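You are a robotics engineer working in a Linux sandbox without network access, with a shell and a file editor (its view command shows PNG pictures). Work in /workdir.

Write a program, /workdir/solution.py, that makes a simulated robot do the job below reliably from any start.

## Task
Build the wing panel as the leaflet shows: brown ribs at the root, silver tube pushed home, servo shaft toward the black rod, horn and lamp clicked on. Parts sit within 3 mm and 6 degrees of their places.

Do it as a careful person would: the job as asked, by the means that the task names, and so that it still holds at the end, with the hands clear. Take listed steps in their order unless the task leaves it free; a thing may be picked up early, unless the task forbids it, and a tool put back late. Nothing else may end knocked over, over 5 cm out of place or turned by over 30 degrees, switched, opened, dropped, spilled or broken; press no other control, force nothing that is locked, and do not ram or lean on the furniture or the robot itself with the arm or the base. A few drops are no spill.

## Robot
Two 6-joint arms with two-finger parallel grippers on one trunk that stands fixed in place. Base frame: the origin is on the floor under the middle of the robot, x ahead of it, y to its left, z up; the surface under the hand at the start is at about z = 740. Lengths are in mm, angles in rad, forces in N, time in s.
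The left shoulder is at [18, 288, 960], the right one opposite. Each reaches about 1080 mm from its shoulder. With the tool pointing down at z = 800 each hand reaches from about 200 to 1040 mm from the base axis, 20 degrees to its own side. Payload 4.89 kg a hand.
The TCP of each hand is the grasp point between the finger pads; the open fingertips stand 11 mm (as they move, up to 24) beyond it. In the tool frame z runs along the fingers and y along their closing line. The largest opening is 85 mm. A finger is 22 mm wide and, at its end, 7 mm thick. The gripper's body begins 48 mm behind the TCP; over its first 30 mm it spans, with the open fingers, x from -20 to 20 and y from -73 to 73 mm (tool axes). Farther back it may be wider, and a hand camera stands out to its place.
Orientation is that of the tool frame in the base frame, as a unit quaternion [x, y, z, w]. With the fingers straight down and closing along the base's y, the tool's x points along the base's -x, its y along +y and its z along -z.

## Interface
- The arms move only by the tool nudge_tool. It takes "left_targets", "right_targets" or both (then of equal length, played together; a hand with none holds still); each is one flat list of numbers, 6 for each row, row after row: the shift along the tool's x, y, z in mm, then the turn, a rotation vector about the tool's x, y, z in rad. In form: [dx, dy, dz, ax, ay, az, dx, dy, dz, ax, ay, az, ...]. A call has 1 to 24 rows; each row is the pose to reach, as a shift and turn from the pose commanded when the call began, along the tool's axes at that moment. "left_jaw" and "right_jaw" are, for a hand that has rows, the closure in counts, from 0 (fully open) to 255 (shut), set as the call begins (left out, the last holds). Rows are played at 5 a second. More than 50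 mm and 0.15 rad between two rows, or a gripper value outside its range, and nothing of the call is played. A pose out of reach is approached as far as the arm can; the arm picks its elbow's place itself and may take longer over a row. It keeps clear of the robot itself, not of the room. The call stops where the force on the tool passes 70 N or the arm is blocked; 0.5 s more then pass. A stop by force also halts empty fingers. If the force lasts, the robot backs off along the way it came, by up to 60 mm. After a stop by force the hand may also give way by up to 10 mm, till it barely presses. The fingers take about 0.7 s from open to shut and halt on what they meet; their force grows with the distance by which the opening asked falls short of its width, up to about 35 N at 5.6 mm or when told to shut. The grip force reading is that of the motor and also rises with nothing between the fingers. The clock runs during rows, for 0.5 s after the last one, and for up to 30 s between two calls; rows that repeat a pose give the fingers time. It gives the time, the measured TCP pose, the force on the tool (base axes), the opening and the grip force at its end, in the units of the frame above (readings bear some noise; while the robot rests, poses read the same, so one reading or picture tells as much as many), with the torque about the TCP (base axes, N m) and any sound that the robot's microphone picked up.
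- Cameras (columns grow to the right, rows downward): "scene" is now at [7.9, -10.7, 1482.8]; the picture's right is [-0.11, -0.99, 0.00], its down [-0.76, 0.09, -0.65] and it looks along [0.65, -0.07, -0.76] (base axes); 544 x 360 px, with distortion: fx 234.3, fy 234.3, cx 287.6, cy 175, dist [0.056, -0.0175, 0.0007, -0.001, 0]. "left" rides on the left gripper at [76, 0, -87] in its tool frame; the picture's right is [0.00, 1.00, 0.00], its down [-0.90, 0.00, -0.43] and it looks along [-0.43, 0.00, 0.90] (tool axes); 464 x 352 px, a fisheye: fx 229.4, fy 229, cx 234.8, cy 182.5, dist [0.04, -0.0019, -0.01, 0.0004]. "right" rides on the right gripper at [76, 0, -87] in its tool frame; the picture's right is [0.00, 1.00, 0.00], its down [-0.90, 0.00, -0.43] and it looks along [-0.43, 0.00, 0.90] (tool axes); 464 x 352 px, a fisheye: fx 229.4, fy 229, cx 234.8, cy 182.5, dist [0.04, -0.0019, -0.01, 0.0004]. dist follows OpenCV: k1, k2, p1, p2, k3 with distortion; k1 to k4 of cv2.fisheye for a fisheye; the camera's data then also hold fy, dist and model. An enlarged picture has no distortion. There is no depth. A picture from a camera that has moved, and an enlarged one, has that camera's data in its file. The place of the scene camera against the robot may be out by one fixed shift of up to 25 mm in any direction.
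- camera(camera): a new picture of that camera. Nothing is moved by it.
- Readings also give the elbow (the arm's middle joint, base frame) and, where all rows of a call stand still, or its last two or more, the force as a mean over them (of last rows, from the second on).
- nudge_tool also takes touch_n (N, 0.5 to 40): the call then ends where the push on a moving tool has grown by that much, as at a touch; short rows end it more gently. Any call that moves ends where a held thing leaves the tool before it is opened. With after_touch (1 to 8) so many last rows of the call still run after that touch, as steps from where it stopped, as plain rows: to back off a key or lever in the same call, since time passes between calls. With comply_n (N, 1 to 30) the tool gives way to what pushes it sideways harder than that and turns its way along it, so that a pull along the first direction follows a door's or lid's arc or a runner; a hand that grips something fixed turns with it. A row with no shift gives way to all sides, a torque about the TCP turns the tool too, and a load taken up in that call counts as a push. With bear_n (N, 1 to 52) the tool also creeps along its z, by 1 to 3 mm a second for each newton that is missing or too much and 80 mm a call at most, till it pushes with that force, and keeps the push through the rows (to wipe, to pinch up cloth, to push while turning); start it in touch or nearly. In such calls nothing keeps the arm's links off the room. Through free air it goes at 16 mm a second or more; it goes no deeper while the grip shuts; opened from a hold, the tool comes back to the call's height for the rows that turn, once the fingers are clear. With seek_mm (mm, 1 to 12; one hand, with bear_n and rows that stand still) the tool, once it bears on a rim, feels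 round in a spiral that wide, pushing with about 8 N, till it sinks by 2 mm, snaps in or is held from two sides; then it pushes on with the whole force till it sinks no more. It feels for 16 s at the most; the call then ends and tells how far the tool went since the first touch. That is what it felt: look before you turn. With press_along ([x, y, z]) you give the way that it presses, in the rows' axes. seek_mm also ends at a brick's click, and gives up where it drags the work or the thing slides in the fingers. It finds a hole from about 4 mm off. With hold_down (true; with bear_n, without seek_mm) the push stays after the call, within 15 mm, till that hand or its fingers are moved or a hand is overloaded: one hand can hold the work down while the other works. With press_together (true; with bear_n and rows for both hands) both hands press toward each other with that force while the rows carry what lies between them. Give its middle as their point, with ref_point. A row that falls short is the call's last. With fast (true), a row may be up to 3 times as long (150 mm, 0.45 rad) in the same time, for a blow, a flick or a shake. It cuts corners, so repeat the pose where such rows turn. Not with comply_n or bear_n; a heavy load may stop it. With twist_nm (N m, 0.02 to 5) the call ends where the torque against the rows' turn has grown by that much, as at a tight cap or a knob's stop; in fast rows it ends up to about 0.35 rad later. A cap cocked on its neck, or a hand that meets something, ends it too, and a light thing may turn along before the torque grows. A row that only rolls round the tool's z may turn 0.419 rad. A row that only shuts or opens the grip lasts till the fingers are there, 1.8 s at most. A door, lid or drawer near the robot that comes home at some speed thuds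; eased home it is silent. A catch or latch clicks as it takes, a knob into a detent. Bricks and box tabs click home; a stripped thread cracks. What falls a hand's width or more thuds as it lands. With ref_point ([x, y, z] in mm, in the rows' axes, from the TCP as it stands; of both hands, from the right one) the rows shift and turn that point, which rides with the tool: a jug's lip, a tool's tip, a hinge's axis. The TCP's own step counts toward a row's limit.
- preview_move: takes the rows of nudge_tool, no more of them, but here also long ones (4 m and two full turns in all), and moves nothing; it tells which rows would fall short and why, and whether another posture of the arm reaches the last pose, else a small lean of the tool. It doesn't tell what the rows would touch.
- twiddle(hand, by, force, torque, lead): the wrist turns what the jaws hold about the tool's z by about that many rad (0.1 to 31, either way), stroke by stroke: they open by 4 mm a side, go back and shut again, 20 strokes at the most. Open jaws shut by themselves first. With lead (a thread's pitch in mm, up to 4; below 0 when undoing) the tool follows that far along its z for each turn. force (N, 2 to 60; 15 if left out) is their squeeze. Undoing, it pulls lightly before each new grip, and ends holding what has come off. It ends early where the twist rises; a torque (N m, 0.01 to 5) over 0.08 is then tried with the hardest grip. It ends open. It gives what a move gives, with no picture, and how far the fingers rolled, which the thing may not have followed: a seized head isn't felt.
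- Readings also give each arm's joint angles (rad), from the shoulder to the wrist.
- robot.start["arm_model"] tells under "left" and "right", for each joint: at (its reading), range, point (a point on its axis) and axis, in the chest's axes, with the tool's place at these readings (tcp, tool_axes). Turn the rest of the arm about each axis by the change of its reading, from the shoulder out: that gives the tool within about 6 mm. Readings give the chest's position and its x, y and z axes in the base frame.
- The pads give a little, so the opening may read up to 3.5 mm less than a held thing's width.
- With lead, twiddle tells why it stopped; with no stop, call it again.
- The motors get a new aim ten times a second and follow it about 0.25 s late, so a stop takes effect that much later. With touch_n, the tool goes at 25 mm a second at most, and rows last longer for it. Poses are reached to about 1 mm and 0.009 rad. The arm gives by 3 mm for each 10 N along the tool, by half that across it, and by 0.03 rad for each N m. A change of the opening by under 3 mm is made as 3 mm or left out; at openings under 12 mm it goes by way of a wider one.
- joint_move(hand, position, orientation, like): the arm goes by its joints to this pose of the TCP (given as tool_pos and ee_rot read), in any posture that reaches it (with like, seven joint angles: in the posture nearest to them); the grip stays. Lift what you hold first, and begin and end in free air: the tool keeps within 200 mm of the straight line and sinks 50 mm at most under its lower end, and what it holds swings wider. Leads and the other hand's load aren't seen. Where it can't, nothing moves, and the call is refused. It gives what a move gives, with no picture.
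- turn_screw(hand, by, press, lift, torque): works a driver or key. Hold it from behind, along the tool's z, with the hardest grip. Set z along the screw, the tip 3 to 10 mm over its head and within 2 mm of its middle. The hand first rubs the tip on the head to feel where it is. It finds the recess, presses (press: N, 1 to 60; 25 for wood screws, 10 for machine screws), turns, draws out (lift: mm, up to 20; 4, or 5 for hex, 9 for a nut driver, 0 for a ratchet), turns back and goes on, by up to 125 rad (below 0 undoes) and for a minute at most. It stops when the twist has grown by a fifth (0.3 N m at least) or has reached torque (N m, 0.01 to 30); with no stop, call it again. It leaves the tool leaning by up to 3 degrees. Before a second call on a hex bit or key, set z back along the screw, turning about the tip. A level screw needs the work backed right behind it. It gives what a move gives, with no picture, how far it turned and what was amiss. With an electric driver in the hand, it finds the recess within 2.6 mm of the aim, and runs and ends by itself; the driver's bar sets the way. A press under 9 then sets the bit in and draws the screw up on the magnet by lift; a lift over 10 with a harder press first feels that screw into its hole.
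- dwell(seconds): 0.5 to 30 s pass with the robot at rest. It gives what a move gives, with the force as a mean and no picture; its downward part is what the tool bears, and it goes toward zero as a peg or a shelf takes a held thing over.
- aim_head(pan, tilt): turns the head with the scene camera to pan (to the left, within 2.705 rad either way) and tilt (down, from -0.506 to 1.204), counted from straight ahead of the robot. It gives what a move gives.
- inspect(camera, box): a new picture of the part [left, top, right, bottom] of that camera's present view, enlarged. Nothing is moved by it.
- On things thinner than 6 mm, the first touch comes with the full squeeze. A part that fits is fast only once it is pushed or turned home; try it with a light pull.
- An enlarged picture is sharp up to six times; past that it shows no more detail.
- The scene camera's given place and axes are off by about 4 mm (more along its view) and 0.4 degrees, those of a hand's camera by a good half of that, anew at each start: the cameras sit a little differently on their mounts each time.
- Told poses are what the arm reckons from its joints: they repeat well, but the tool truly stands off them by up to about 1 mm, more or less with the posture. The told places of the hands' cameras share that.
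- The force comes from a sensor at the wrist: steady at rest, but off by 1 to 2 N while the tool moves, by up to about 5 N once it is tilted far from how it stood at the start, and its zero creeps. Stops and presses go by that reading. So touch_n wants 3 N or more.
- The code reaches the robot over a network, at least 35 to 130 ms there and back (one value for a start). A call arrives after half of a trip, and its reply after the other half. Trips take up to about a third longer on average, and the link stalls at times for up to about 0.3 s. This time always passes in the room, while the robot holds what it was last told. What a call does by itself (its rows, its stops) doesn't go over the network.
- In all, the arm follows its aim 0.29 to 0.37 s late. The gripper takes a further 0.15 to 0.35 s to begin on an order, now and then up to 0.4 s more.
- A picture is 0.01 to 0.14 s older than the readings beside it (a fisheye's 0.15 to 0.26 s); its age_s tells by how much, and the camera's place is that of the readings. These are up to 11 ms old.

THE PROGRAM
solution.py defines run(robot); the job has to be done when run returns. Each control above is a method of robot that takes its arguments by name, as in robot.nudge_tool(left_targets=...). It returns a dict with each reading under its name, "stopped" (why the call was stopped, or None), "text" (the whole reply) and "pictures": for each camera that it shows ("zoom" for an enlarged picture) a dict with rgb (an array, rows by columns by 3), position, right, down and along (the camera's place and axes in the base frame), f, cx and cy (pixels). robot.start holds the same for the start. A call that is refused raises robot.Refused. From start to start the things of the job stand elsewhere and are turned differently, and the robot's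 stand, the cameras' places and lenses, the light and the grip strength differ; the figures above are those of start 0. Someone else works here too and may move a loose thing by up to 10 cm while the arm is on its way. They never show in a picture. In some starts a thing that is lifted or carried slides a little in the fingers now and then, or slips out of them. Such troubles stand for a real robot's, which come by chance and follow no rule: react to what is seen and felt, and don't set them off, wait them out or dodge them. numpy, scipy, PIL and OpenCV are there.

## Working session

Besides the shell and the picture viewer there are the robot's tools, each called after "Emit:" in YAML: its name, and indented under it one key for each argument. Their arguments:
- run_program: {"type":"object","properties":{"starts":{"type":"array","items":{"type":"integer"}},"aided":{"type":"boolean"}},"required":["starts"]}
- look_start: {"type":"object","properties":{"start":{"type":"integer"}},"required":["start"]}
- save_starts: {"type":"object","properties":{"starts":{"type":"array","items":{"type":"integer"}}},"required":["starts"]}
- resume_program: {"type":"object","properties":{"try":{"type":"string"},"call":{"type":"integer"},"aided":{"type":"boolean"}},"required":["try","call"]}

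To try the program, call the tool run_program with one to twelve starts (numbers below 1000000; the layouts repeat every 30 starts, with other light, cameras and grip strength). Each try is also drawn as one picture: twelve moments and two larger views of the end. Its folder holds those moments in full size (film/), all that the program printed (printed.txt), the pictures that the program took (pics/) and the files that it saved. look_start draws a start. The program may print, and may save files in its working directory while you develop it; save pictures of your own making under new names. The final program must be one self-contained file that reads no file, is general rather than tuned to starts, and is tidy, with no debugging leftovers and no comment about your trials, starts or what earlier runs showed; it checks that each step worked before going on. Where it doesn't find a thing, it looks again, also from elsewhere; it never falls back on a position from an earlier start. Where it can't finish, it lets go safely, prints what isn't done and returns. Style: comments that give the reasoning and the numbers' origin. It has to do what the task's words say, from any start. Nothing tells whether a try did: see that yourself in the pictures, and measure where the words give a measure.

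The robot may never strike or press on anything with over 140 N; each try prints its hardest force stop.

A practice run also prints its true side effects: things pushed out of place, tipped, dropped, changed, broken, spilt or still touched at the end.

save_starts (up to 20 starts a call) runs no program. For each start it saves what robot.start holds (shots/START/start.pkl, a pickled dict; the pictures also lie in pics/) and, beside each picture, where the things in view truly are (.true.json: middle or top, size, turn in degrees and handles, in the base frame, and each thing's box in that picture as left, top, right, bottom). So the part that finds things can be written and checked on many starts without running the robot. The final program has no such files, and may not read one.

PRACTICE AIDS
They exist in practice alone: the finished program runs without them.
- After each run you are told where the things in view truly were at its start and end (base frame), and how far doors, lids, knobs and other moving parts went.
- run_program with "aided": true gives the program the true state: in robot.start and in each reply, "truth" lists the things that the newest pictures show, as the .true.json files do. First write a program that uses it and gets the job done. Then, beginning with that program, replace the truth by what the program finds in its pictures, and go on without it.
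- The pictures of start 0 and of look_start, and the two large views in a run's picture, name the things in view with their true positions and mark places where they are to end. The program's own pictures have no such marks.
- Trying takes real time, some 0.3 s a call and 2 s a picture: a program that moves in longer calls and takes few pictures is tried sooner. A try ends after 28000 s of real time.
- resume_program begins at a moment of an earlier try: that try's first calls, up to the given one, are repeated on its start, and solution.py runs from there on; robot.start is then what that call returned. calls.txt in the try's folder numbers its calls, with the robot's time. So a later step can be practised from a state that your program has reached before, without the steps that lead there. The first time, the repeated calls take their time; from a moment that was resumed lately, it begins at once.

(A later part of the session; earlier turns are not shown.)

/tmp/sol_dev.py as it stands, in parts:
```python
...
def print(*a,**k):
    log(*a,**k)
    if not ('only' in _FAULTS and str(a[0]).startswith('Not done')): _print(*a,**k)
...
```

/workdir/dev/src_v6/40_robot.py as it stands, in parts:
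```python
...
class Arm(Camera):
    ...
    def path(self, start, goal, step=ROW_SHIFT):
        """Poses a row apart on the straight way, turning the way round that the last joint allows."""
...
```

Emit:
run_program:
  starts: [20,21,22,23,24]
  aided: false

```text
start 20: the program ran to its end; ended at 874 s after 650 calls; force stops 0; side effects: none; picture: runs/049_start20/film.png
truly, at the start (base frame, mm): spruce spar middle [433.0, 42.0, 757.0], turned -93.0 degrees; spruce spar middle [467.0, 40.0, 757.0], turned -93.0 degrees; spruce spar middle [501.0, 38.0, 757.0], turned -93.0 degrees; plywood rib middle [683.0, -313.0, 759.0], turned -87.0 degrees; plywood rib middle [679.0, -223.0, 759.0], turned -87.0 degrees; plywood rib middle [686.0, -373.0, 759.0], turned -87.0 degrees; balsa rib middle [677.0, -193.0, 759.0], turned -87.0 degrees; balsa rib middle [681.0, -283.0, 759.0], turned -87.0 degrees; balsa rib middle [684.0, -343.0, 759.0], turned -87.0 degrees; balsa rib middle [680.0, -253.0, 759.0], turned -87.0 degrees; white wing tip middle [532.0, -379.0, 757.0], turned 18.0 degrees; carbon rod middle [665.0, 461.0, 757.0], turned -20.0 degrees; aluminium joiner tube middle [653.0, 427.0, 758.0], turned -20.0 degrees; trailing edge strip middle [680.0, 501.0, 756.0], turned -20.0 degrees; servo mount middle [460.0, 349.0, 747.0], turned 55.0 degrees; aileron servo middle [544.0, 333.0, 757.0], turned -46.0 degrees
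truly, at the end (base frame, mm): spruce spar middle [677.0, 51.0, 787.0], turned -90.0 degrees; spruce spar middle [617.0, 50.0, 795.0], turned -90.0 degrees; spruce spar middle [618.0, 52.0, 773.0], turned -90.0 degrees; plywood rib middle [642.0, 170.0, 784.0], turned -90.0 degrees; plywood rib middle [642.0, 215.0, 784.0], turned -90.0 degrees; plywood rib middle [642.0, 125.0, 784.0], turned -90.0 degrees; balsa rib middle [642.0, 80.0, 784.0], turned -90.0 degrees; balsa rib middle [642.0, -35.0, 784.0], turned -90.0 degrees; balsa rib middle [642.0, -75.0, 784.0], turned -90.0 degrees; balsa rib middle [642.0, 35.0, 784.0], turned -90.0 degrees; white wing tip middle [642.0, -122.0, 787.0], turned -90.0 degrees; carbon rod middle [571.0, 52.0, 788.0], turned -90.0 degrees; aluminium joiner tube middle [639.0, 175.0, 783.0], turned -90.0 degrees; trailing edge strip middle [742.0, 59.0, 772.0], turned -90.0 degrees; servo mount middle [648.0, 1.0, 793.0], turned -90.0 degrees; aileron servo middle [648.0, 0.0, 797.0], turned 0.0 degrees
The wing panel is built.

start 21: the program ran to its end; ended at 1008 s after 713 calls; force stops 0; side effects: none; picture: runs/049_start21/film.png
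truly, at the start (base frame, mm): spruce spar middle [441.0, 15.0, 757.0], turned -89.0 degrees; spruce spar middle [475.0, 16.0, 757.0], turned -89.0 degrees; spruce spar middle [509.0, 17.0, 757.0], turned -89.0 degrees; plywood rib middle [681.0, -369.0, 759.0], turned -84.0 degrees; plywood rib middle [671.0, -280.0, 759.0], turned -84.0 degrees; plywood rib middle [688.0, -429.0, 759.0], turned -84.0 degrees; balsa rib middle [668.0, -250.0, 759.0], turned -84.0 degrees; balsa rib middle [678.0, -340.0, 759.0], turned -84.0 degrees; balsa rib middle [685.0, -399.0, 759.0], turned -84.0 degrees; balsa rib middle [675.0, -310.0, 759.0], turned -84.0 degrees; white wing tip middle [501.0, -384.0, 757.0], turned -137.0 degrees; carbon rod middle [669.0, 431.0, 757.0], turned 2.0 degrees; aluminium joiner tube middle [670.0, 395.0, 758.0], turned 2.0 degrees; trailing edge strip middle [668.0, 474.0, 756.0], turned 2.0 degrees; servo mount middle [834.0, 304.0, 747.0], turned 143.0 degrees; aileron servo middle [605.0, 318.0, 757.0], turned 32.0 degrees
truly, at the end (base frame, mm): spruce spar middle [678.0, 2.0, 787.0], turned -90.0 degrees; spruce spar middle [618.0, 2.0, 795.0], turned -90.0 degrees; spruce spar middle [618.0, 2.0, 773.0], turned -90.0 degrees; plywood rib middle [643.0, 121.0, 784.0], turned -90.0 degrees; plywood rib middle [643.0, 166.0, 784.0], turned -90.0 degrees; plywood rib middle [643.0, 76.0, 784.0], turned -90.0 degrees; balsa rib middle [643.0, 30.0, 784.0], turned -90.0 degrees; balsa rib middle [643.0, -85.0, 784.0], turned -90.0 degrees; balsa rib middle [643.0, -125.0, 784.0], turned -90.0 degrees; balsa rib middle [643.0, -15.0, 784.0], turned -90.0 degrees; white wing tip middle [643.0, -172.0, 787.0], turned -90.0 degrees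; carbon rod middle [572.0, 3.0, 788.0], turned -90.0 degrees; aluminium joiner tube middle [640.0, 126.0, 783.0], turned 90.0 degrees; trailing edge strip middle [741.0, 8.0, 772.0], turned -90.0 degrees; servo mount middle [647.0, -51.0, 793.0], turned -90.0 degrees; aileron servo middle [647.0, -51.0, 797.0], turned 0.0 degrees
servo mount: the fingers did not close on the servo mount
The wing panel is built.

start 22: the program ran to its end; ended at 998 s after 761 calls; force stops 0; side effects: none; picture: runs/049_start22/film.png
truly, at the start (base frame, mm): spruce spar middle [474.0, 55.0, 757.0], turned -89.0 degrees; spruce spar middle [508.0, 56.0, 757.0], turned -89.0 degrees; spruce spar middle [542.0, 57.0, 757.0], turned -89.0 degrees; plywood rib middle [746.0, -402.0, 759.0], turned -84.0 degrees; plywood rib middle [737.0, -313.0, 759.0], turned -84.0 degrees; plywood rib middle [752.0, -462.0, 759.0], turned -84.0 degrees; balsa rib middle [734.0, -283.0, 759.0], turned -84.0 degrees; balsa rib middle [743.0, -373.0, 759.0], turned -84.0 degrees; balsa rib middle [749.0, -432.0, 759.0], turned -84.0 degrees; balsa rib middle [740.0, -343.0, 759.0], turned -84.0 degrees; white wing tip middle [549.0, -307.0, 757.0], turned -14.0 degrees; carbon rod middle [644.0, 412.0, 757.0], turned 1.0 degrees; aluminium joiner tube middle [645.0, 376.0, 758.0], turned 1.0 degrees; trailing edge strip middle [643.0, 455.0, 756.0], turned 1.0 degrees; servo mount middle [776.0, 275.0, 747.0], turned 54.0 degrees; aileron servo middle [551.0, 277.0, 757.0], turned 140.0 degrees
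truly, at the end (base frame, mm): spruce spar middle [728.0, 0.0, 787.0], turned -90.0 degrees; spruce spar middle [668.0, 0.0, 795.0], turned -90.0 degrees; spruce spar middle [668.0, 2.0, 773.0], turned -90.0 degrees; plywood rib middle [693.0, 120.0, 784.0], turned -90.0 degrees; plywood rib middle [693.0, 165.0, 784.0], turned -90.0 degrees; plywood rib middle [693.0, 75.0, 784.0], turned -90.0 degrees; balsa rib middle [693.0, 30.0, 784.0], turned -90.0 degrees; balsa rib middle [693.0, -85.0, 784.0], turned -90.0 degrees; balsa rib middle [693.0, -125.0, 784.0], turned -90.0 degrees; balsa rib middle [693.0, -15.0, 784.0], turned -90.0 degrees; white wing tip middle [694.0, -172.0, 787.0], turned -90.0 degrees; carbon rod middle [622.0, 2.0, 788.0], turned -90.0 degrees; aluminium joiner tube middle [689.0, 126.0, 783.0], turned 90.0 degrees; trailing edge strip middle [791.0, 8.0, 772.0], turned -90.0 degrees; servo mount middle [697.0, -51.0, 793.0], turned -90.0 degrees; aileron servo middle [698.0, -51.0, 797.0], turned 0.0 degrees
horn: the horn does not go home
The wing panel is built.

start 23: the program ran to its end; ended at 1186 s after 790 calls; force stops 0; side effects: none; picture: runs/049_start23/film.png
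truly, at the start (base frame, mm): spruce spar middle [533.0, -6.0, 757.0], turned -85.0 degrees; spruce spar middle [567.0, -3.0, 757.0], turned -85.0 degrees; spruce spar middle [600.0, 1.0, 757.0], turned -85.0 degrees; plywood rib middle [759.0, -388.0, 759.0], turned -94.0 degrees; plywood rib middle [765.0, -298.0, 759.0], turned -94.0 degrees; plywood rib middle [756.0, -448.0, 759.0], turned -94.0 degrees; balsa rib middle [767.0, -268.0, 759.0], turned -94.0 degrees; balsa rib middle [761.0, -358.0, 759.0], turned -94.0 degrees; balsa rib middle [757.0, -418.0, 759.0], turned -94.0 degrees; balsa rib middle [763.0, -328.0, 759.0], turned -94.0 degrees; white wing tip middle [756.0, -543.0, 757.0], turned -75.0 degrees; carbon rod middle [816.0, 384.0, 757.0], turned 1.0 degrees; aluminium joiner tube middle [817.0, 349.0, 758.0], turned 1.0 degrees; trailing edge strip middle [815.0, 428.0, 756.0], turned 1.0 degrees; servo mount middle [756.0, 488.0, 747.0], turned -79.0 degrees; aileron servo middle [678.0, 217.0, 757.0], turned 57.0 degrees
truly, at the end (base frame, mm): spruce spar middle [779.0, 1.0, 787.0], turned -90.0 degrees; spruce spar middle [719.0, 1.0, 795.0], turned -90.0 degrees; spruce spar middle [718.0, 1.0, 773.0], turned -90.0 degrees; plywood rib middle [744.0, 120.0, 784.0], turned -90.0 degrees; plywood rib middle [744.0, 165.0, 784.0], turned -90.0 degrees; plywood rib middle [744.0, 75.0, 784.0], turned -90.0 degrees; balsa rib middle [744.0, 30.0, 784.0], turned -90.0 degrees; balsa rib middle [744.0, -85.0, 784.0], turned -90.0 degrees; balsa rib middle [744.0, -125.0, 784.0], turned -90.0 degrees; balsa rib middle [744.0, -15.0, 784.0], turned -90.0 degrees; white wing tip middle [744.0, -172.0, 787.0], turned -90.0 degrees;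 carbon rod middle [673.0, 2.0, 788.0], turned -90.0 degrees; aluminium joiner tube middle [741.0, 126.0, 783.0], turned 90.0 degrees; trailing edge strip middle [842.0, 8.0, 772.0], turned -90.0 degrees; servo mount middle [749.0, -50.0, 793.0], turned -90.0 degrees; aileron servo middle [749.0, -50.0, 797.0], turned 0.0 degrees
rib 1: the brown rib slipped out of the fingers
rib 4: the balsa rib slipped out of the fingers
rib 4: the balsa rib slipped out of the fingers
The wing panel is built.

start 24: the program ran to its end; ended at 1226 s after 825 calls; force stops 0; side effects: none; picture: runs/049_start24/film.png
truly, at the start (base frame, mm): spruce spar middle [487.0, 99.0, 757.0], turned -91.0 degrees; spruce spar middle [521.0, 98.0, 757.0], turned -91.0 degrees; spruce spar middle [555.0, 97.0, 757.0], turned -91.0 degrees; plywood rib middle [759.0, -321.0, 759.0], turned -96.0 degrees; plywood rib middle [768.0, -231.0, 759.0], turned -96.0 degrees; plywood rib middle [753.0, -380.0, 759.0], turned -96.0 degrees; balsa rib middle [772.0, -201.0, 759.0], turned -96.0 degrees; balsa rib middle [762.0, -291.0, 759.0], turned -96.0 degrees; balsa rib middle [756.0, -351.0, 759.0], turned -96.0 degrees; balsa rib middle [765.0, -261.0, 759.0], turned -96.0 degrees; white wing tip middle [568.0, -249.0, 757.0], turned -138.0 degrees; carbon rod middle [673.0, 472.0, 757.0], turned 3.0 degrees; aluminium joiner tube middle [674.0, 436.0, 758.0], turned 3.0 degrees; trailing edge strip middle [671.0, 515.0, 756.0], turned 3.0 degrees; servo mount middle [841.0, 91.0, 747.0], turned 174.0 degrees; aileron servo middle [575.0, 357.0, 757.0], turned -123.0 degrees
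truly, at the end (base frame, mm): spruce spar middle [728.0, 100.0, 787.0], turned -90.0 degrees; spruce spar middle [668.0, 100.0, 795.0], turned -90.0 degrees; spruce spar middle [668.0, 102.0, 773.0], turned -90.0 degrees; plywood rib middle [693.0, 220.0, 784.0], turned -90.0 degrees; plywood rib middle [693.0, 265.0, 784.0], turned -90.0 degrees; plywood rib middle [692.0, 175.0, 784.0], turned -90.0 degrees; balsa rib middle [693.0, 130.0, 784.0], turned -90.0 degrees; balsa rib middle [693.0, 15.0, 784.0], turned -90.0 degrees; balsa rib middle [693.0, -25.0, 784.0], turned -90.0 degrees; balsa rib middle [693.0, 85.0, 784.0], turned -90.0 degrees; white wing tip middle [693.0, -72.0, 787.0], turned -90.0 degrees; carbon rod middle [622.0, 102.0, 788.0], turned -90.0 degrees; aluminium joiner tube middle [689.0, 224.0, 783.0], turned -90.0 degrees; trailing edge strip middle [791.0, 108.0, 772.0], turned -90.0 degrees; servo mount middle [699.0, 50.0, 793.0], turned -90.0 degrees; aileron servo middle [699.0, 50.0, 797.0], turned 0.0 degrees
servo mount: the fingers met something on their way to the servo mount
servo mount: the fingers met something on their way to the servo mount
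servo mount: the fingers met something on their way to the servo mount
The wing panel is built.
```

```bash
cd /workdir && for s in 20 21 22 23 24; do echo == $s; ls runs/049_start$s | tr '\n' ' '; echo; ls runs/049_start$s/pics | grep png | tail -12 | tr '\n' ' '; echo; grep -n -i "snap\|thud\|click\|crack" runs/049_start$s/calls.txt | head; done; head -5 runs/049_start20/calls.txt; ls runs/049_start20/film
```

```text
== 20
calls.txt film film.png pics printed.txt solution.py 
627_zoom.png 628_zoom.png 634_zoom.png 646_zoom.png 647_zoom.png 660_zoom.png 672_zoom.png 673_zoom.png 685_zoom.png 686_zoom.png 697_zoom.png 698_zoom.png 
== 21
calls.txt film film.png pics printed.txt solution.py 
698_zoom.png 699_zoom.png 705_zoom.png 706_zoom.png 712_zoom.png 725_zoom.png 726_zoom.png 739_zoom.png 751_zoom.png 752_zoom.png 763_zoom.png 764_zoom.png 
== 22
calls.txt film film.png pics printed.txt solution.py 
759_zoom.png 760_zoom.png 761_zoom.png 766_zoom.png 770_zoom.png 774_zoom.png 786_zoom.png 787_zoom.png 798_zoom.png 799_zoom.png 811_zoom.png 812_zoom.png 
== 23
calls.txt film film.png pics printed.txt solution.py 
773_zoom.png 774_zoom.png 780_zoom.png 781_zoom.png 788_zoom.png 800_zoom.png 801_zoom.png 814_zoom.png 828_zoom.png 829_zoom.png 841_zoom.png 842_zoom.png 
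== 24
calls.txt film film.png pics printed.txt solution.py 
809_zoom.png 810_zoom.png 816_zoom.png 817_zoom.png 824_zoom.png 836_zoom.png 837_zoom.png 850_zoom.png 866_zoom.png 867_zoom.png 879_zoom.png 880_zoom.png 
1 1.1 s nudge_tool
2 4.0 s nudge_tool
3 5.0 s nudge_tool
4 7.5 s nudge_tool
5 8.7 s aim_head
00_0s.png
01_31s.png
02_79s.png
03_116s.png
04_164s.png
05_206s.png
06_290s.png
07_361s.png
08_497s.png
09_691s.png
10_767s.png
11_874s.png
```

```bash
cd /workdir && cat > dev/ends.py <<'E'
import sys,glob,os
from PIL import Image, ImageDraw
runs=sys.argv[1:]
W=330
rows=[]
for r in runs:
    ps=sorted(glob.glob(r+'/pics/*_zoom.png'),key=lambda p:int(os.path.basename(p).split('_')[0]))
    rows.append((r,ps))
sel=[-1,-2,-3,-4]
M=Image.new('RGB',(W*len(sel),250*len(rows)))
d=ImageDraw.Draw(M)
for i,(r,ps) in enumerate(rows):
    for j,k in enumerate(sel):
        im=Image.open(ps[k]).convert('RGB'); im.thumbnail((W,250)); M.paste(im,(j*W,i*250)); d.text((j*W+3,i*250+3),r[-7:]+' '+os.path.basename(ps[k]),fill='yellow')
M.save('/tmp/m.png')
E
python dev/ends.py runs/049_start2{0,1,2,3,4}
```

```text
(no output)
```

View /tmp/m.png

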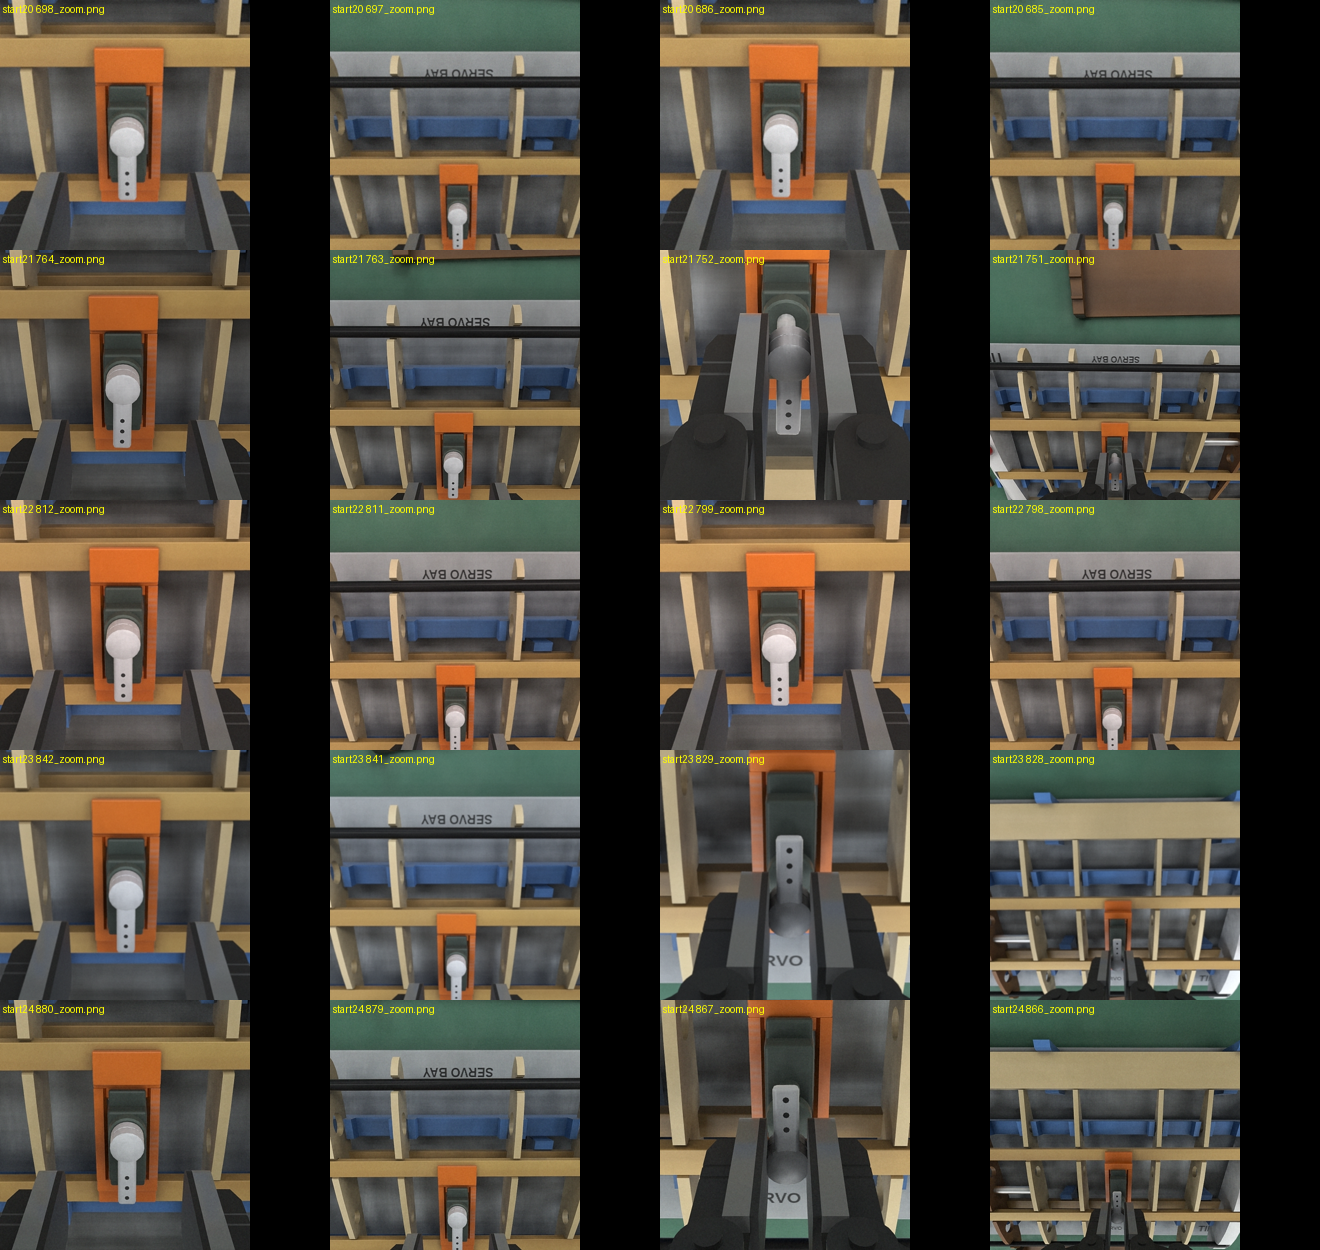

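```bash
cd /workdir && cat > dev/sheet.py <<'E'
import sys,glob,os
from PIL import Image, ImageDraw
r=sys.argv[1]; a,b=int(sys.argv[2]),int(sys.argv[3]); cols=int(sys.argv[4]) if len(sys.argv)>4 else 6; W=int(sys.argv[5]) if len(sys.argv)>5 else 220
ps=sorted(glob.glob(r+'/pics/*.png'),key=lambda p:int(os.path.basename(p).split('_')[0]))
ps=[p for p in ps if a<=int(os.path.basename(p).split('_')[0])<=b]
M=Image.new('RGB',(W*cols,W*((len(ps)+cols-1)//cols)))
d=ImageDraw.Draw(M)
for i,p in enumerate(ps):
    im=Image.open(p).convert('RGB'); im.thumbnail((W,W)); x,y=i%cols*W,i//cols*W; M.paste(im,(x,y)); d.text((x+3,y+3),os.path.basename(p)[:-4],fill='yellow')
M.save('/tmp/m.png'); print(len(ps))
E
python dev/sheet.py runs/049_start24 560 830 7 200
```

```text
69
```

View /tmp/m.png

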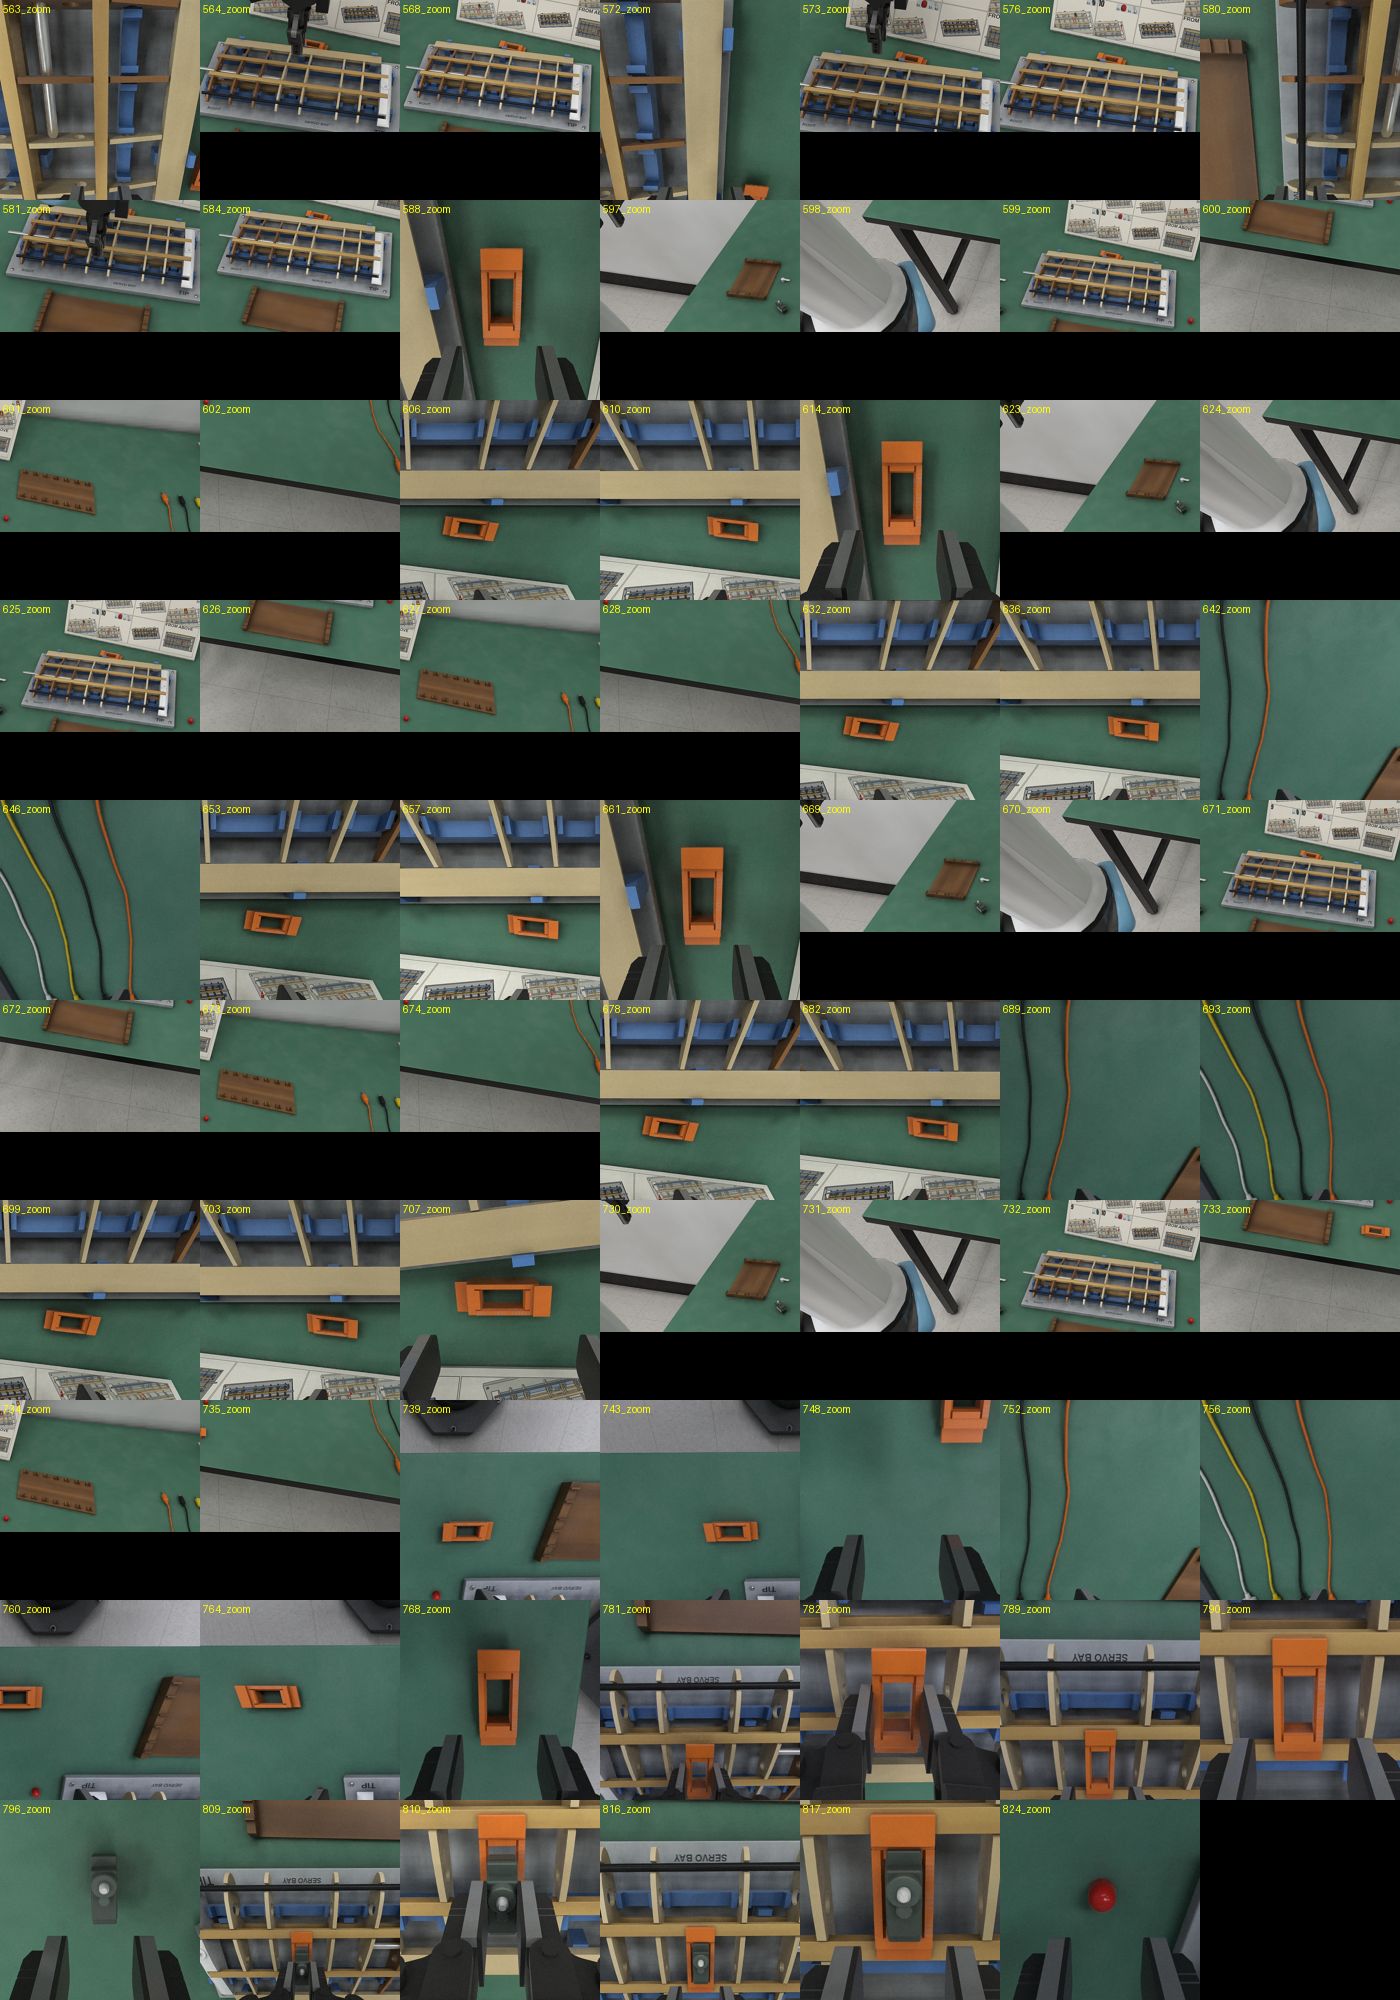

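```bash
cd /workdir && cp solution.py dev/final_v6.py && dev/build.sh && cat dev/lg.sh && grep -n "def grasp" -A48 dev/src/60_build.py
```

```text
#!/bin/bash
# lg.sh folder from-seat [to-seat] : the short log of a part of a run
awk -v a="== $2" -v b="== $3" 'index($0,a)==1{p=1} p&&b!="== "&&index($0,b)==1{exit} p' runs/$1/log.txt | grep -v "^     near\|^     fits\|ways\|lengthwise\|spots" | sed 's/array//g; s/  */ /g; s/stopped in row \([0-9]*\).*/stop/; s/ jig \[.*\] call/ call/; s/\[ /[/g; s/ \]/]/g' | cut -c1-135
112:    def grasp(self, part, hold):
113-        """Goes in from the standoff and closes the fingers on the part."""
114-        arm, tool = hold.arm, hold.tool
115-        log('   grasp', arm.name, carry(hold.grip.tool, hold.grip.contact[:3, 3]), 'dir', hold.grip.tool[:3, 2], 'w', round(hold.grip.width, 1), 'lean', round(slant(tool @ DOWN), 2), 'roll', round(arm.posture(tool).roll, 2), 'cost', round(hold.cost, 1), 'call', self.link.robot.n)  #DEV
116-        arm.feel(tool, 5, 4)
117-        if norm((arm.tool - tool)[:3, 3]) > 2.4:
118-            self.failed_grips.append(tool[:3, 3])
119-            part.unsure = True
120-            raise Trouble(f'the fingers met something on their way to the {part.kind.name}')
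121-        if self.room(gripper(round(hold.grip.width)), raised(tool, -1.5), part) < 0:
122-            # So shallow a grip cannot spare the arm's error of about 1 mm: the fingertips feel for the floor.
123-            arm.feel(raised(tool, -3), 3, 0.7)
124-        miss = untwist(inv(tool) @ arm.tool)
125-        arm.set_fingers(0)
126-        log('   closed', arm.width, 'miss', miss * DEG, 'force', arm.reading('wrist_force'))  #DEV
127-        if part.shape is RIB and abs(arm.width - 4) < 1 and 0.2 < abs(hold.grip.tool[1, 1]) < 0.9:
128-            hold = self.stood_up(hold)
129-        # The pads give by up to 3.5 mm.
130-        if not max(1.5, hold.grip.width - 4.5) < arm.width < hold.grip.width + 2:
131-            arm.set_fingers(hold.opening)
132-            self.failed_grips.append(tool[:3, 3])
133-            part.lose(part.pose)
134-            raise Trouble(f'the fingers did not close on the {part.kind.name}')
135-        # The fingers centre and align the part; only along their faces does it keep the offset that it had.
136-        part.berth, part.snags = part.pose, 0
137-        arm.held, arm.grip = part, replace(hold.grip, tool=hold.grip.tool @ twist(miss * (1, 0, 1, 0, 1, 0)))
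138-        part.pose = arm.load
139-
140-    @staticmethod
141-    def release(hold):
142-        """Opens the fingers and backs them away."""
143-        arm = hold.arm
144-        arm.held.pose, arm.held = arm.load, None
145-        arm.set_fingers(hold.opening)
146-        arm.back_off(50)
147-
148-    def clear_out(self, arm):
149-        """Lifts the hand off the work; a tube that is part way in the wing is first drawn out along itself."""
150-        if arm.held and arm.held.kind is SILVER_TUBE and any(
151-                TUBE.gap(rib.shape, inv(arm.load) @ rib.pose, 1) < 0 or rib.shape.hides(
152-                    carry(inv(rib.pose) @ arm.load, [(-92, 0, 4)]), carry(inv(rib.pose) @ arm.load, (92, 0, 4)), -1)[0]
153-                for rib in self.others(arm.held) if rib.placed and rib.kind is BROWN_RIB):
154-            depth = SLOTS[0] + 20 - carry(arm.load, TUBE.corners)[:, 1].min()
155-            outward = arm.load[:3, 0] * np.sign(arm.load[1, 0])
156-            arm.feel(shifted(arm.tool, outward * depth), 8, 4)
157-        if arm.tool[2, 3] < 100:
158-            arm.move(arm.pulled_in(raised(arm.tool, 25)))
159-
160-    def shove(self, part):
```

Emit:
run_program:
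  starts: [21,22,24]
  aided: true

```text
start 21: the program ran to its end; ended at 900 s after 645 calls; force stops 0; side effects: none; picture: runs/050_start21/film.png
truly, at the start (base frame, mm): spruce spar middle [441.0, 15.0, 757.0], turned -89.0 degrees; spruce spar middle [475.0, 16.0, 757.0], turned -89.0 degrees; spruce spar middle [509.0, 17.0, 757.0], turned -89.0 degrees; plywood rib middle [681.0, -369.0, 759.0], turned -84.0 degrees; plywood rib middle [671.0, -280.0, 759.0], turned -84.0 degrees; plywood rib middle [688.0, -429.0, 759.0], turned -84.0 degrees; balsa rib middle [668.0, -250.0, 759.0], turned -84.0 degrees; balsa rib middle [678.0, -340.0, 759.0], turned -84.0 degrees; balsa rib middle [685.0, -399.0, 759.0], turned -84.0 degrees; balsa rib middle [675.0, -310.0, 759.0], turned -84.0 degrees; white wing tip middle [501.0, -384.0, 757.0], turned -137.0 degrees; carbon rod middle [669.0, 431.0, 757.0], turned 2.0 degrees; aluminium joiner tube middle [670.0, 395.0, 758.0], turned 2.0 degrees; trailing edge strip middle [668.0, 474.0, 756.0], turned 2.0 degrees; servo mount middle [834.0, 304.0, 747.0], turned 143.0 degrees; aileron servo middle [605.0, 318.0, 757.0], turned 32.0 degrees
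truly, at the end (base frame, mm): spruce spar middle [678.0, 1.0, 787.0], turned -90.0 degrees; spruce spar middle [618.0, 1.0, 795.0], turned -90.0 degrees; spruce spar middle [618.0, 2.0, 773.0], turned -90.0 degrees; plywood rib middle [643.0, 120.0, 784.0], turned -90.0 degrees; plywood rib middle [643.0, 165.0, 784.0], turned -90.0 degrees; plywood rib middle [643.0, 75.0, 784.0], turned -90.0 degrees; balsa rib middle [643.0, 30.0, 784.0], turned -90.0 degrees; balsa rib middle [643.0, -85.0, 784.0], turned -90.0 degrees; balsa rib middle [643.0, -125.0, 784.0], turned -90.0 degrees; balsa rib middle [643.0, -15.0, 784.0], turned -90.0 degrees; white wing tip middle [644.0, -171.0, 787.0], turned -90.0 degrees; carbon rod middle [573.0, 2.0, 788.0], turned -90.0 degrees; aluminium joiner tube middle [640.0, 126.0, 783.0], turned 90.0 degrees; trailing edge strip middle [741.0, 9.0, 772.0], turned -90.0 degrees; servo mount middle [648.0, -49.0, 793.0], turned -90.0 degrees; aileron servo middle [648.0, -49.0, 797.0], turned 0.0 degrees
The wing panel is built.
OFF: []

start 22: the program ran to its end; ended at 848 s after 644 calls; force stops 0; side effects: none; picture: runs/050_start22/film.png
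truly, at the start (base frame, mm): spruce spar middle [474.0, 55.0, 757.0], turned -89.0 degrees; spruce spar middle [508.0, 56.0, 757.0], turned -89.0 degrees; spruce spar middle [542.0, 57.0, 757.0], turned -89.0 degrees; plywood rib middle [746.0, -402.0, 759.0], turned -84.0 degrees; plywood rib middle [737.0, -313.0, 759.0], turned -84.0 degrees; plywood rib middle [752.0, -462.0, 759.0], turned -84.0 degrees; balsa rib middle [734.0, -283.0, 759.0], turned -84.0 degrees; balsa rib middle [743.0, -373.0, 759.0], turned -84.0 degrees; balsa rib middle [749.0, -432.0, 759.0], turned -84.0 degrees; balsa rib middle [740.0, -343.0, 759.0], turned -84.0 degrees; white wing tip middle [549.0, -307.0, 757.0], turned -14.0 degrees; carbon rod middle [644.0, 412.0, 757.0], turned 1.0 degrees; aluminium joiner tube middle [645.0, 376.0, 758.0], turned 1.0 degrees; trailing edge strip middle [643.0, 455.0, 756.0], turned 1.0 degrees; servo mount middle [776.0, 275.0, 747.0], turned 54.0 degrees; aileron servo middle [551.0, 277.0, 757.0], turned 140.0 degrees
truly, at the end (base frame, mm): spruce spar middle [728.0, 1.0, 787.0], turned -90.0 degrees; spruce spar middle [668.0, 1.0, 795.0], turned -90.0 degrees; spruce spar middle [668.0, 2.0, 773.0], turned -90.0 degrees; plywood rib middle [693.0, 120.0, 784.0], turned -90.0 degrees; plywood rib middle [693.0, 165.0, 784.0], turned -90.0 degrees; plywood rib middle [693.0, 75.0, 784.0], turned -90.0 degrees; balsa rib middle [693.0, 30.0, 784.0], turned -90.0 degrees; balsa rib middle [693.0, -85.0, 784.0], turned -90.0 degrees; balsa rib middle [693.0, -125.0, 784.0], turned -90.0 degrees; balsa rib middle [693.0, -15.0, 784.0], turned -90.0 degrees; white wing tip middle [692.0, -172.0, 787.0], turned -90.0 degrees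; carbon rod middle [622.0, 1.0, 788.0], turned -90.0 degrees; aluminium joiner tube middle [690.0, 126.0, 783.0], turned 90.0 degrees; trailing edge strip middle [791.0, 8.0, 772.0], turned -90.0 degrees; servo mount middle [698.0, -50.0, 793.0], turned -90.0 degrees; aileron servo middle [699.0, -50.0, 797.0], turned 0.0 degrees
The wing panel is built.
OFF: []

start 24: the program ran to its end; ended at 920 s after 637 calls; force stops 0; side effects: none; picture: runs/050_start24/film.png
truly, at the start (base frame, mm): spruce spar middle [487.0, 99.0, 757.0], turned -91.0 degrees; spruce spar middle [521.0, 98.0, 757.0], turned -91.0 degrees; spruce spar middle [555.0, 97.0, 757.0], turned -91.0 degrees; plywood rib middle [759.0, -321.0, 759.0], turned -96.0 degrees; plywood rib middle [768.0, -231.0, 759.0], turned -96.0 degrees; plywood rib middle [753.0, -380.0, 759.0], turned -96.0 degrees; balsa rib middle [772.0, -201.0, 759.0], turned -96.0 degrees; balsa rib middle [762.0, -291.0, 759.0], turned -96.0 degrees; balsa rib middle [756.0, -351.0, 759.0], turned -96.0 degrees; balsa rib middle [765.0, -261.0, 759.0], turned -96.0 degrees; white wing tip middle [568.0, -249.0, 757.0], turned -138.0 degrees; carbon rod middle [673.0, 472.0, 757.0], turned 3.0 degrees; aluminium joiner tube middle [674.0, 436.0, 758.0], turned 3.0 degrees; trailing edge strip middle [671.0, 515.0, 756.0], turned 3.0 degrees; servo mount middle [841.0, 91.0, 747.0], turned 174.0 degrees; aileron servo middle [575.0, 357.0, 757.0], turned -123.0 degrees
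truly, at the end (base frame, mm): spruce spar middle [727.0, 101.0, 787.0], turned -90.0 degrees; spruce spar middle [667.0, 101.0, 795.0], turned -90.0 degrees; spruce spar middle [668.0, 102.0, 773.0], turned -90.0 degrees; plywood rib middle [692.0, 220.0, 784.0], turned -90.0 degrees; plywood rib middle [692.0, 265.0, 784.0], turned -90.0 degrees; plywood rib middle [692.0, 175.0, 784.0], turned -90.0 degrees; balsa rib middle [692.0, 130.0, 784.0], turned -90.0 degrees; balsa rib middle [692.0, 15.0, 784.0], turned -90.0 degrees; balsa rib middle [692.0, -25.0, 784.0], turned -90.0 degrees; balsa rib middle [692.0, 85.0, 784.0], turned -90.0 degrees; white wing tip middle [692.0, -72.0, 787.0], turned -90.0 degrees; carbon rod middle [621.0, 102.0, 788.0], turned -90.0 degrees; aluminium joiner tube middle [689.0, 225.0, 783.0], turned -90.0 degrees; trailing edge strip middle [791.0, 108.0, 772.0], turned -90.0 degrees; servo mount middle [697.0, 50.0, 793.0], turned -90.0 degrees; aileron servo middle [697.0, 50.0, 797.0], turned 0.0 degrees
The wing panel is built.
OFF: []
```

```bash
cd /workdir && dev/lg.sh 050_start24 "servo mount" "servo call"; head -30 runs/050_start24/log.txt | cut -c1-900 | grep -v "^     near"; sed -n 545,560p runs/049_start24/calls.txt
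```

```text
== servo mount call 523 t 744.9
 sight [0.36 -0.41 0. 0.03 0. 0.23] 0.67
 grasp left [8. 0. 9.] dir [0. 0. -1.] w 23.2 lean 0.0 roll -1.43 cost 3.6 call 530
 closed 23.2 miss [-0.18 0.28 -0.71 -0.02 0.13 0.05] force [-0.2, 0.0, 0.3]
 held [-1.37 -0.15 0.65 0.04 -0.17 -0.07] 0.46 call 540
 spars [-0.28 -0. 0. -0. -0. 0.]
 feel [-1. 0.] [-0.3 -0.25 0.21 0.13 -0.14 -0.33] [0.2, 0.4, 1.8] stop
 placed [-0.49 -0.29 0.05 -0.02 -0.18 -0.32] 0.59
     ways [0.58, 0.4]
     ways [0.12, 0.12]
     ways [0.12, 0.15]
   rack [  94.48 -556.23    0.13   -0.01   -0.07   -5.87] [0.73 0.16 0.71 0.7  0.13 0.64 0.12]
     lengthwise 2.25 2.06 0.64
     lengthwise -2.25 2.06 0.64
     lengthwise 0.25 2.21 2.1
     lengthwise -0.25 2.21 2.1
     lengthwise 0.75 2.18 1.7
     lengthwise -0.75 2.18 1.7
     lengthwise 0.25 2.21 2.1
     lengthwise -0.25 2.21 2.1
     lengthwise 0.75 2.18 1.7
     lengthwise -0.75 2.18 1.7
     lengthwise 0.25 0.21 0.2
     lengthwise -0.25 0.21 0.2
     lengthwise 0.25 2.21 2.1
     lengthwise -0.25 2.21 2.1
     lengthwise 0.25 0.22 0.22
     lengthwise -0.25 0.22 0.22
     lengthwise 0.25 0.22 0.21
     lengthwise -0.25 0.22 0.21
     lengthwise 0.75 1.73 1.43
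     lengthwise -0.25 1.52 1.48
     ways [0.75, 0.57]
     lengthwise 0.0 0.2 0.2
     lengthwise 0.0 0.24 0.24
     ways [0.37, 0.29]
     lengthwise 0.0 0.25 0.25
545 778.5 s nudge_tool
546 779.9 s nudge_tool
547 784.0 s nudge_tool
548 784.1 s inspect
549 784.3 s inspect
550 784.4 s inspect
551 784.5 s inspect
552 784.6 s inspect
553 784.8 s inspect
554 787.0 s joint_move
555 791.4 s nudge_tool
556 792.6 s nudge_tool
557 792.7 s inspect
558 793.8 s joint_move
559 795.4 s nudge_tool
560 796.6 s nudge_tool
```

```bash
cd /workdir && python dev/sheet.py runs/049_start22 670 800 8 175 && cp /tmp/m.png /tmp/a.png && python dev/sheet.py runs/049_start21 585 700 8 175 && python -c "
from PIL import Image
a=Image.open('/tmp/a.png');b=Image.open('/tmp/m.png')
M=Image.new('RGB',(a.width,a.height+b.height+10),'white');M.paste(a,(0,0));M.paste(b,(0,a.height+10));M.save('/tmp/m.png')"
```

```text
24
35
```

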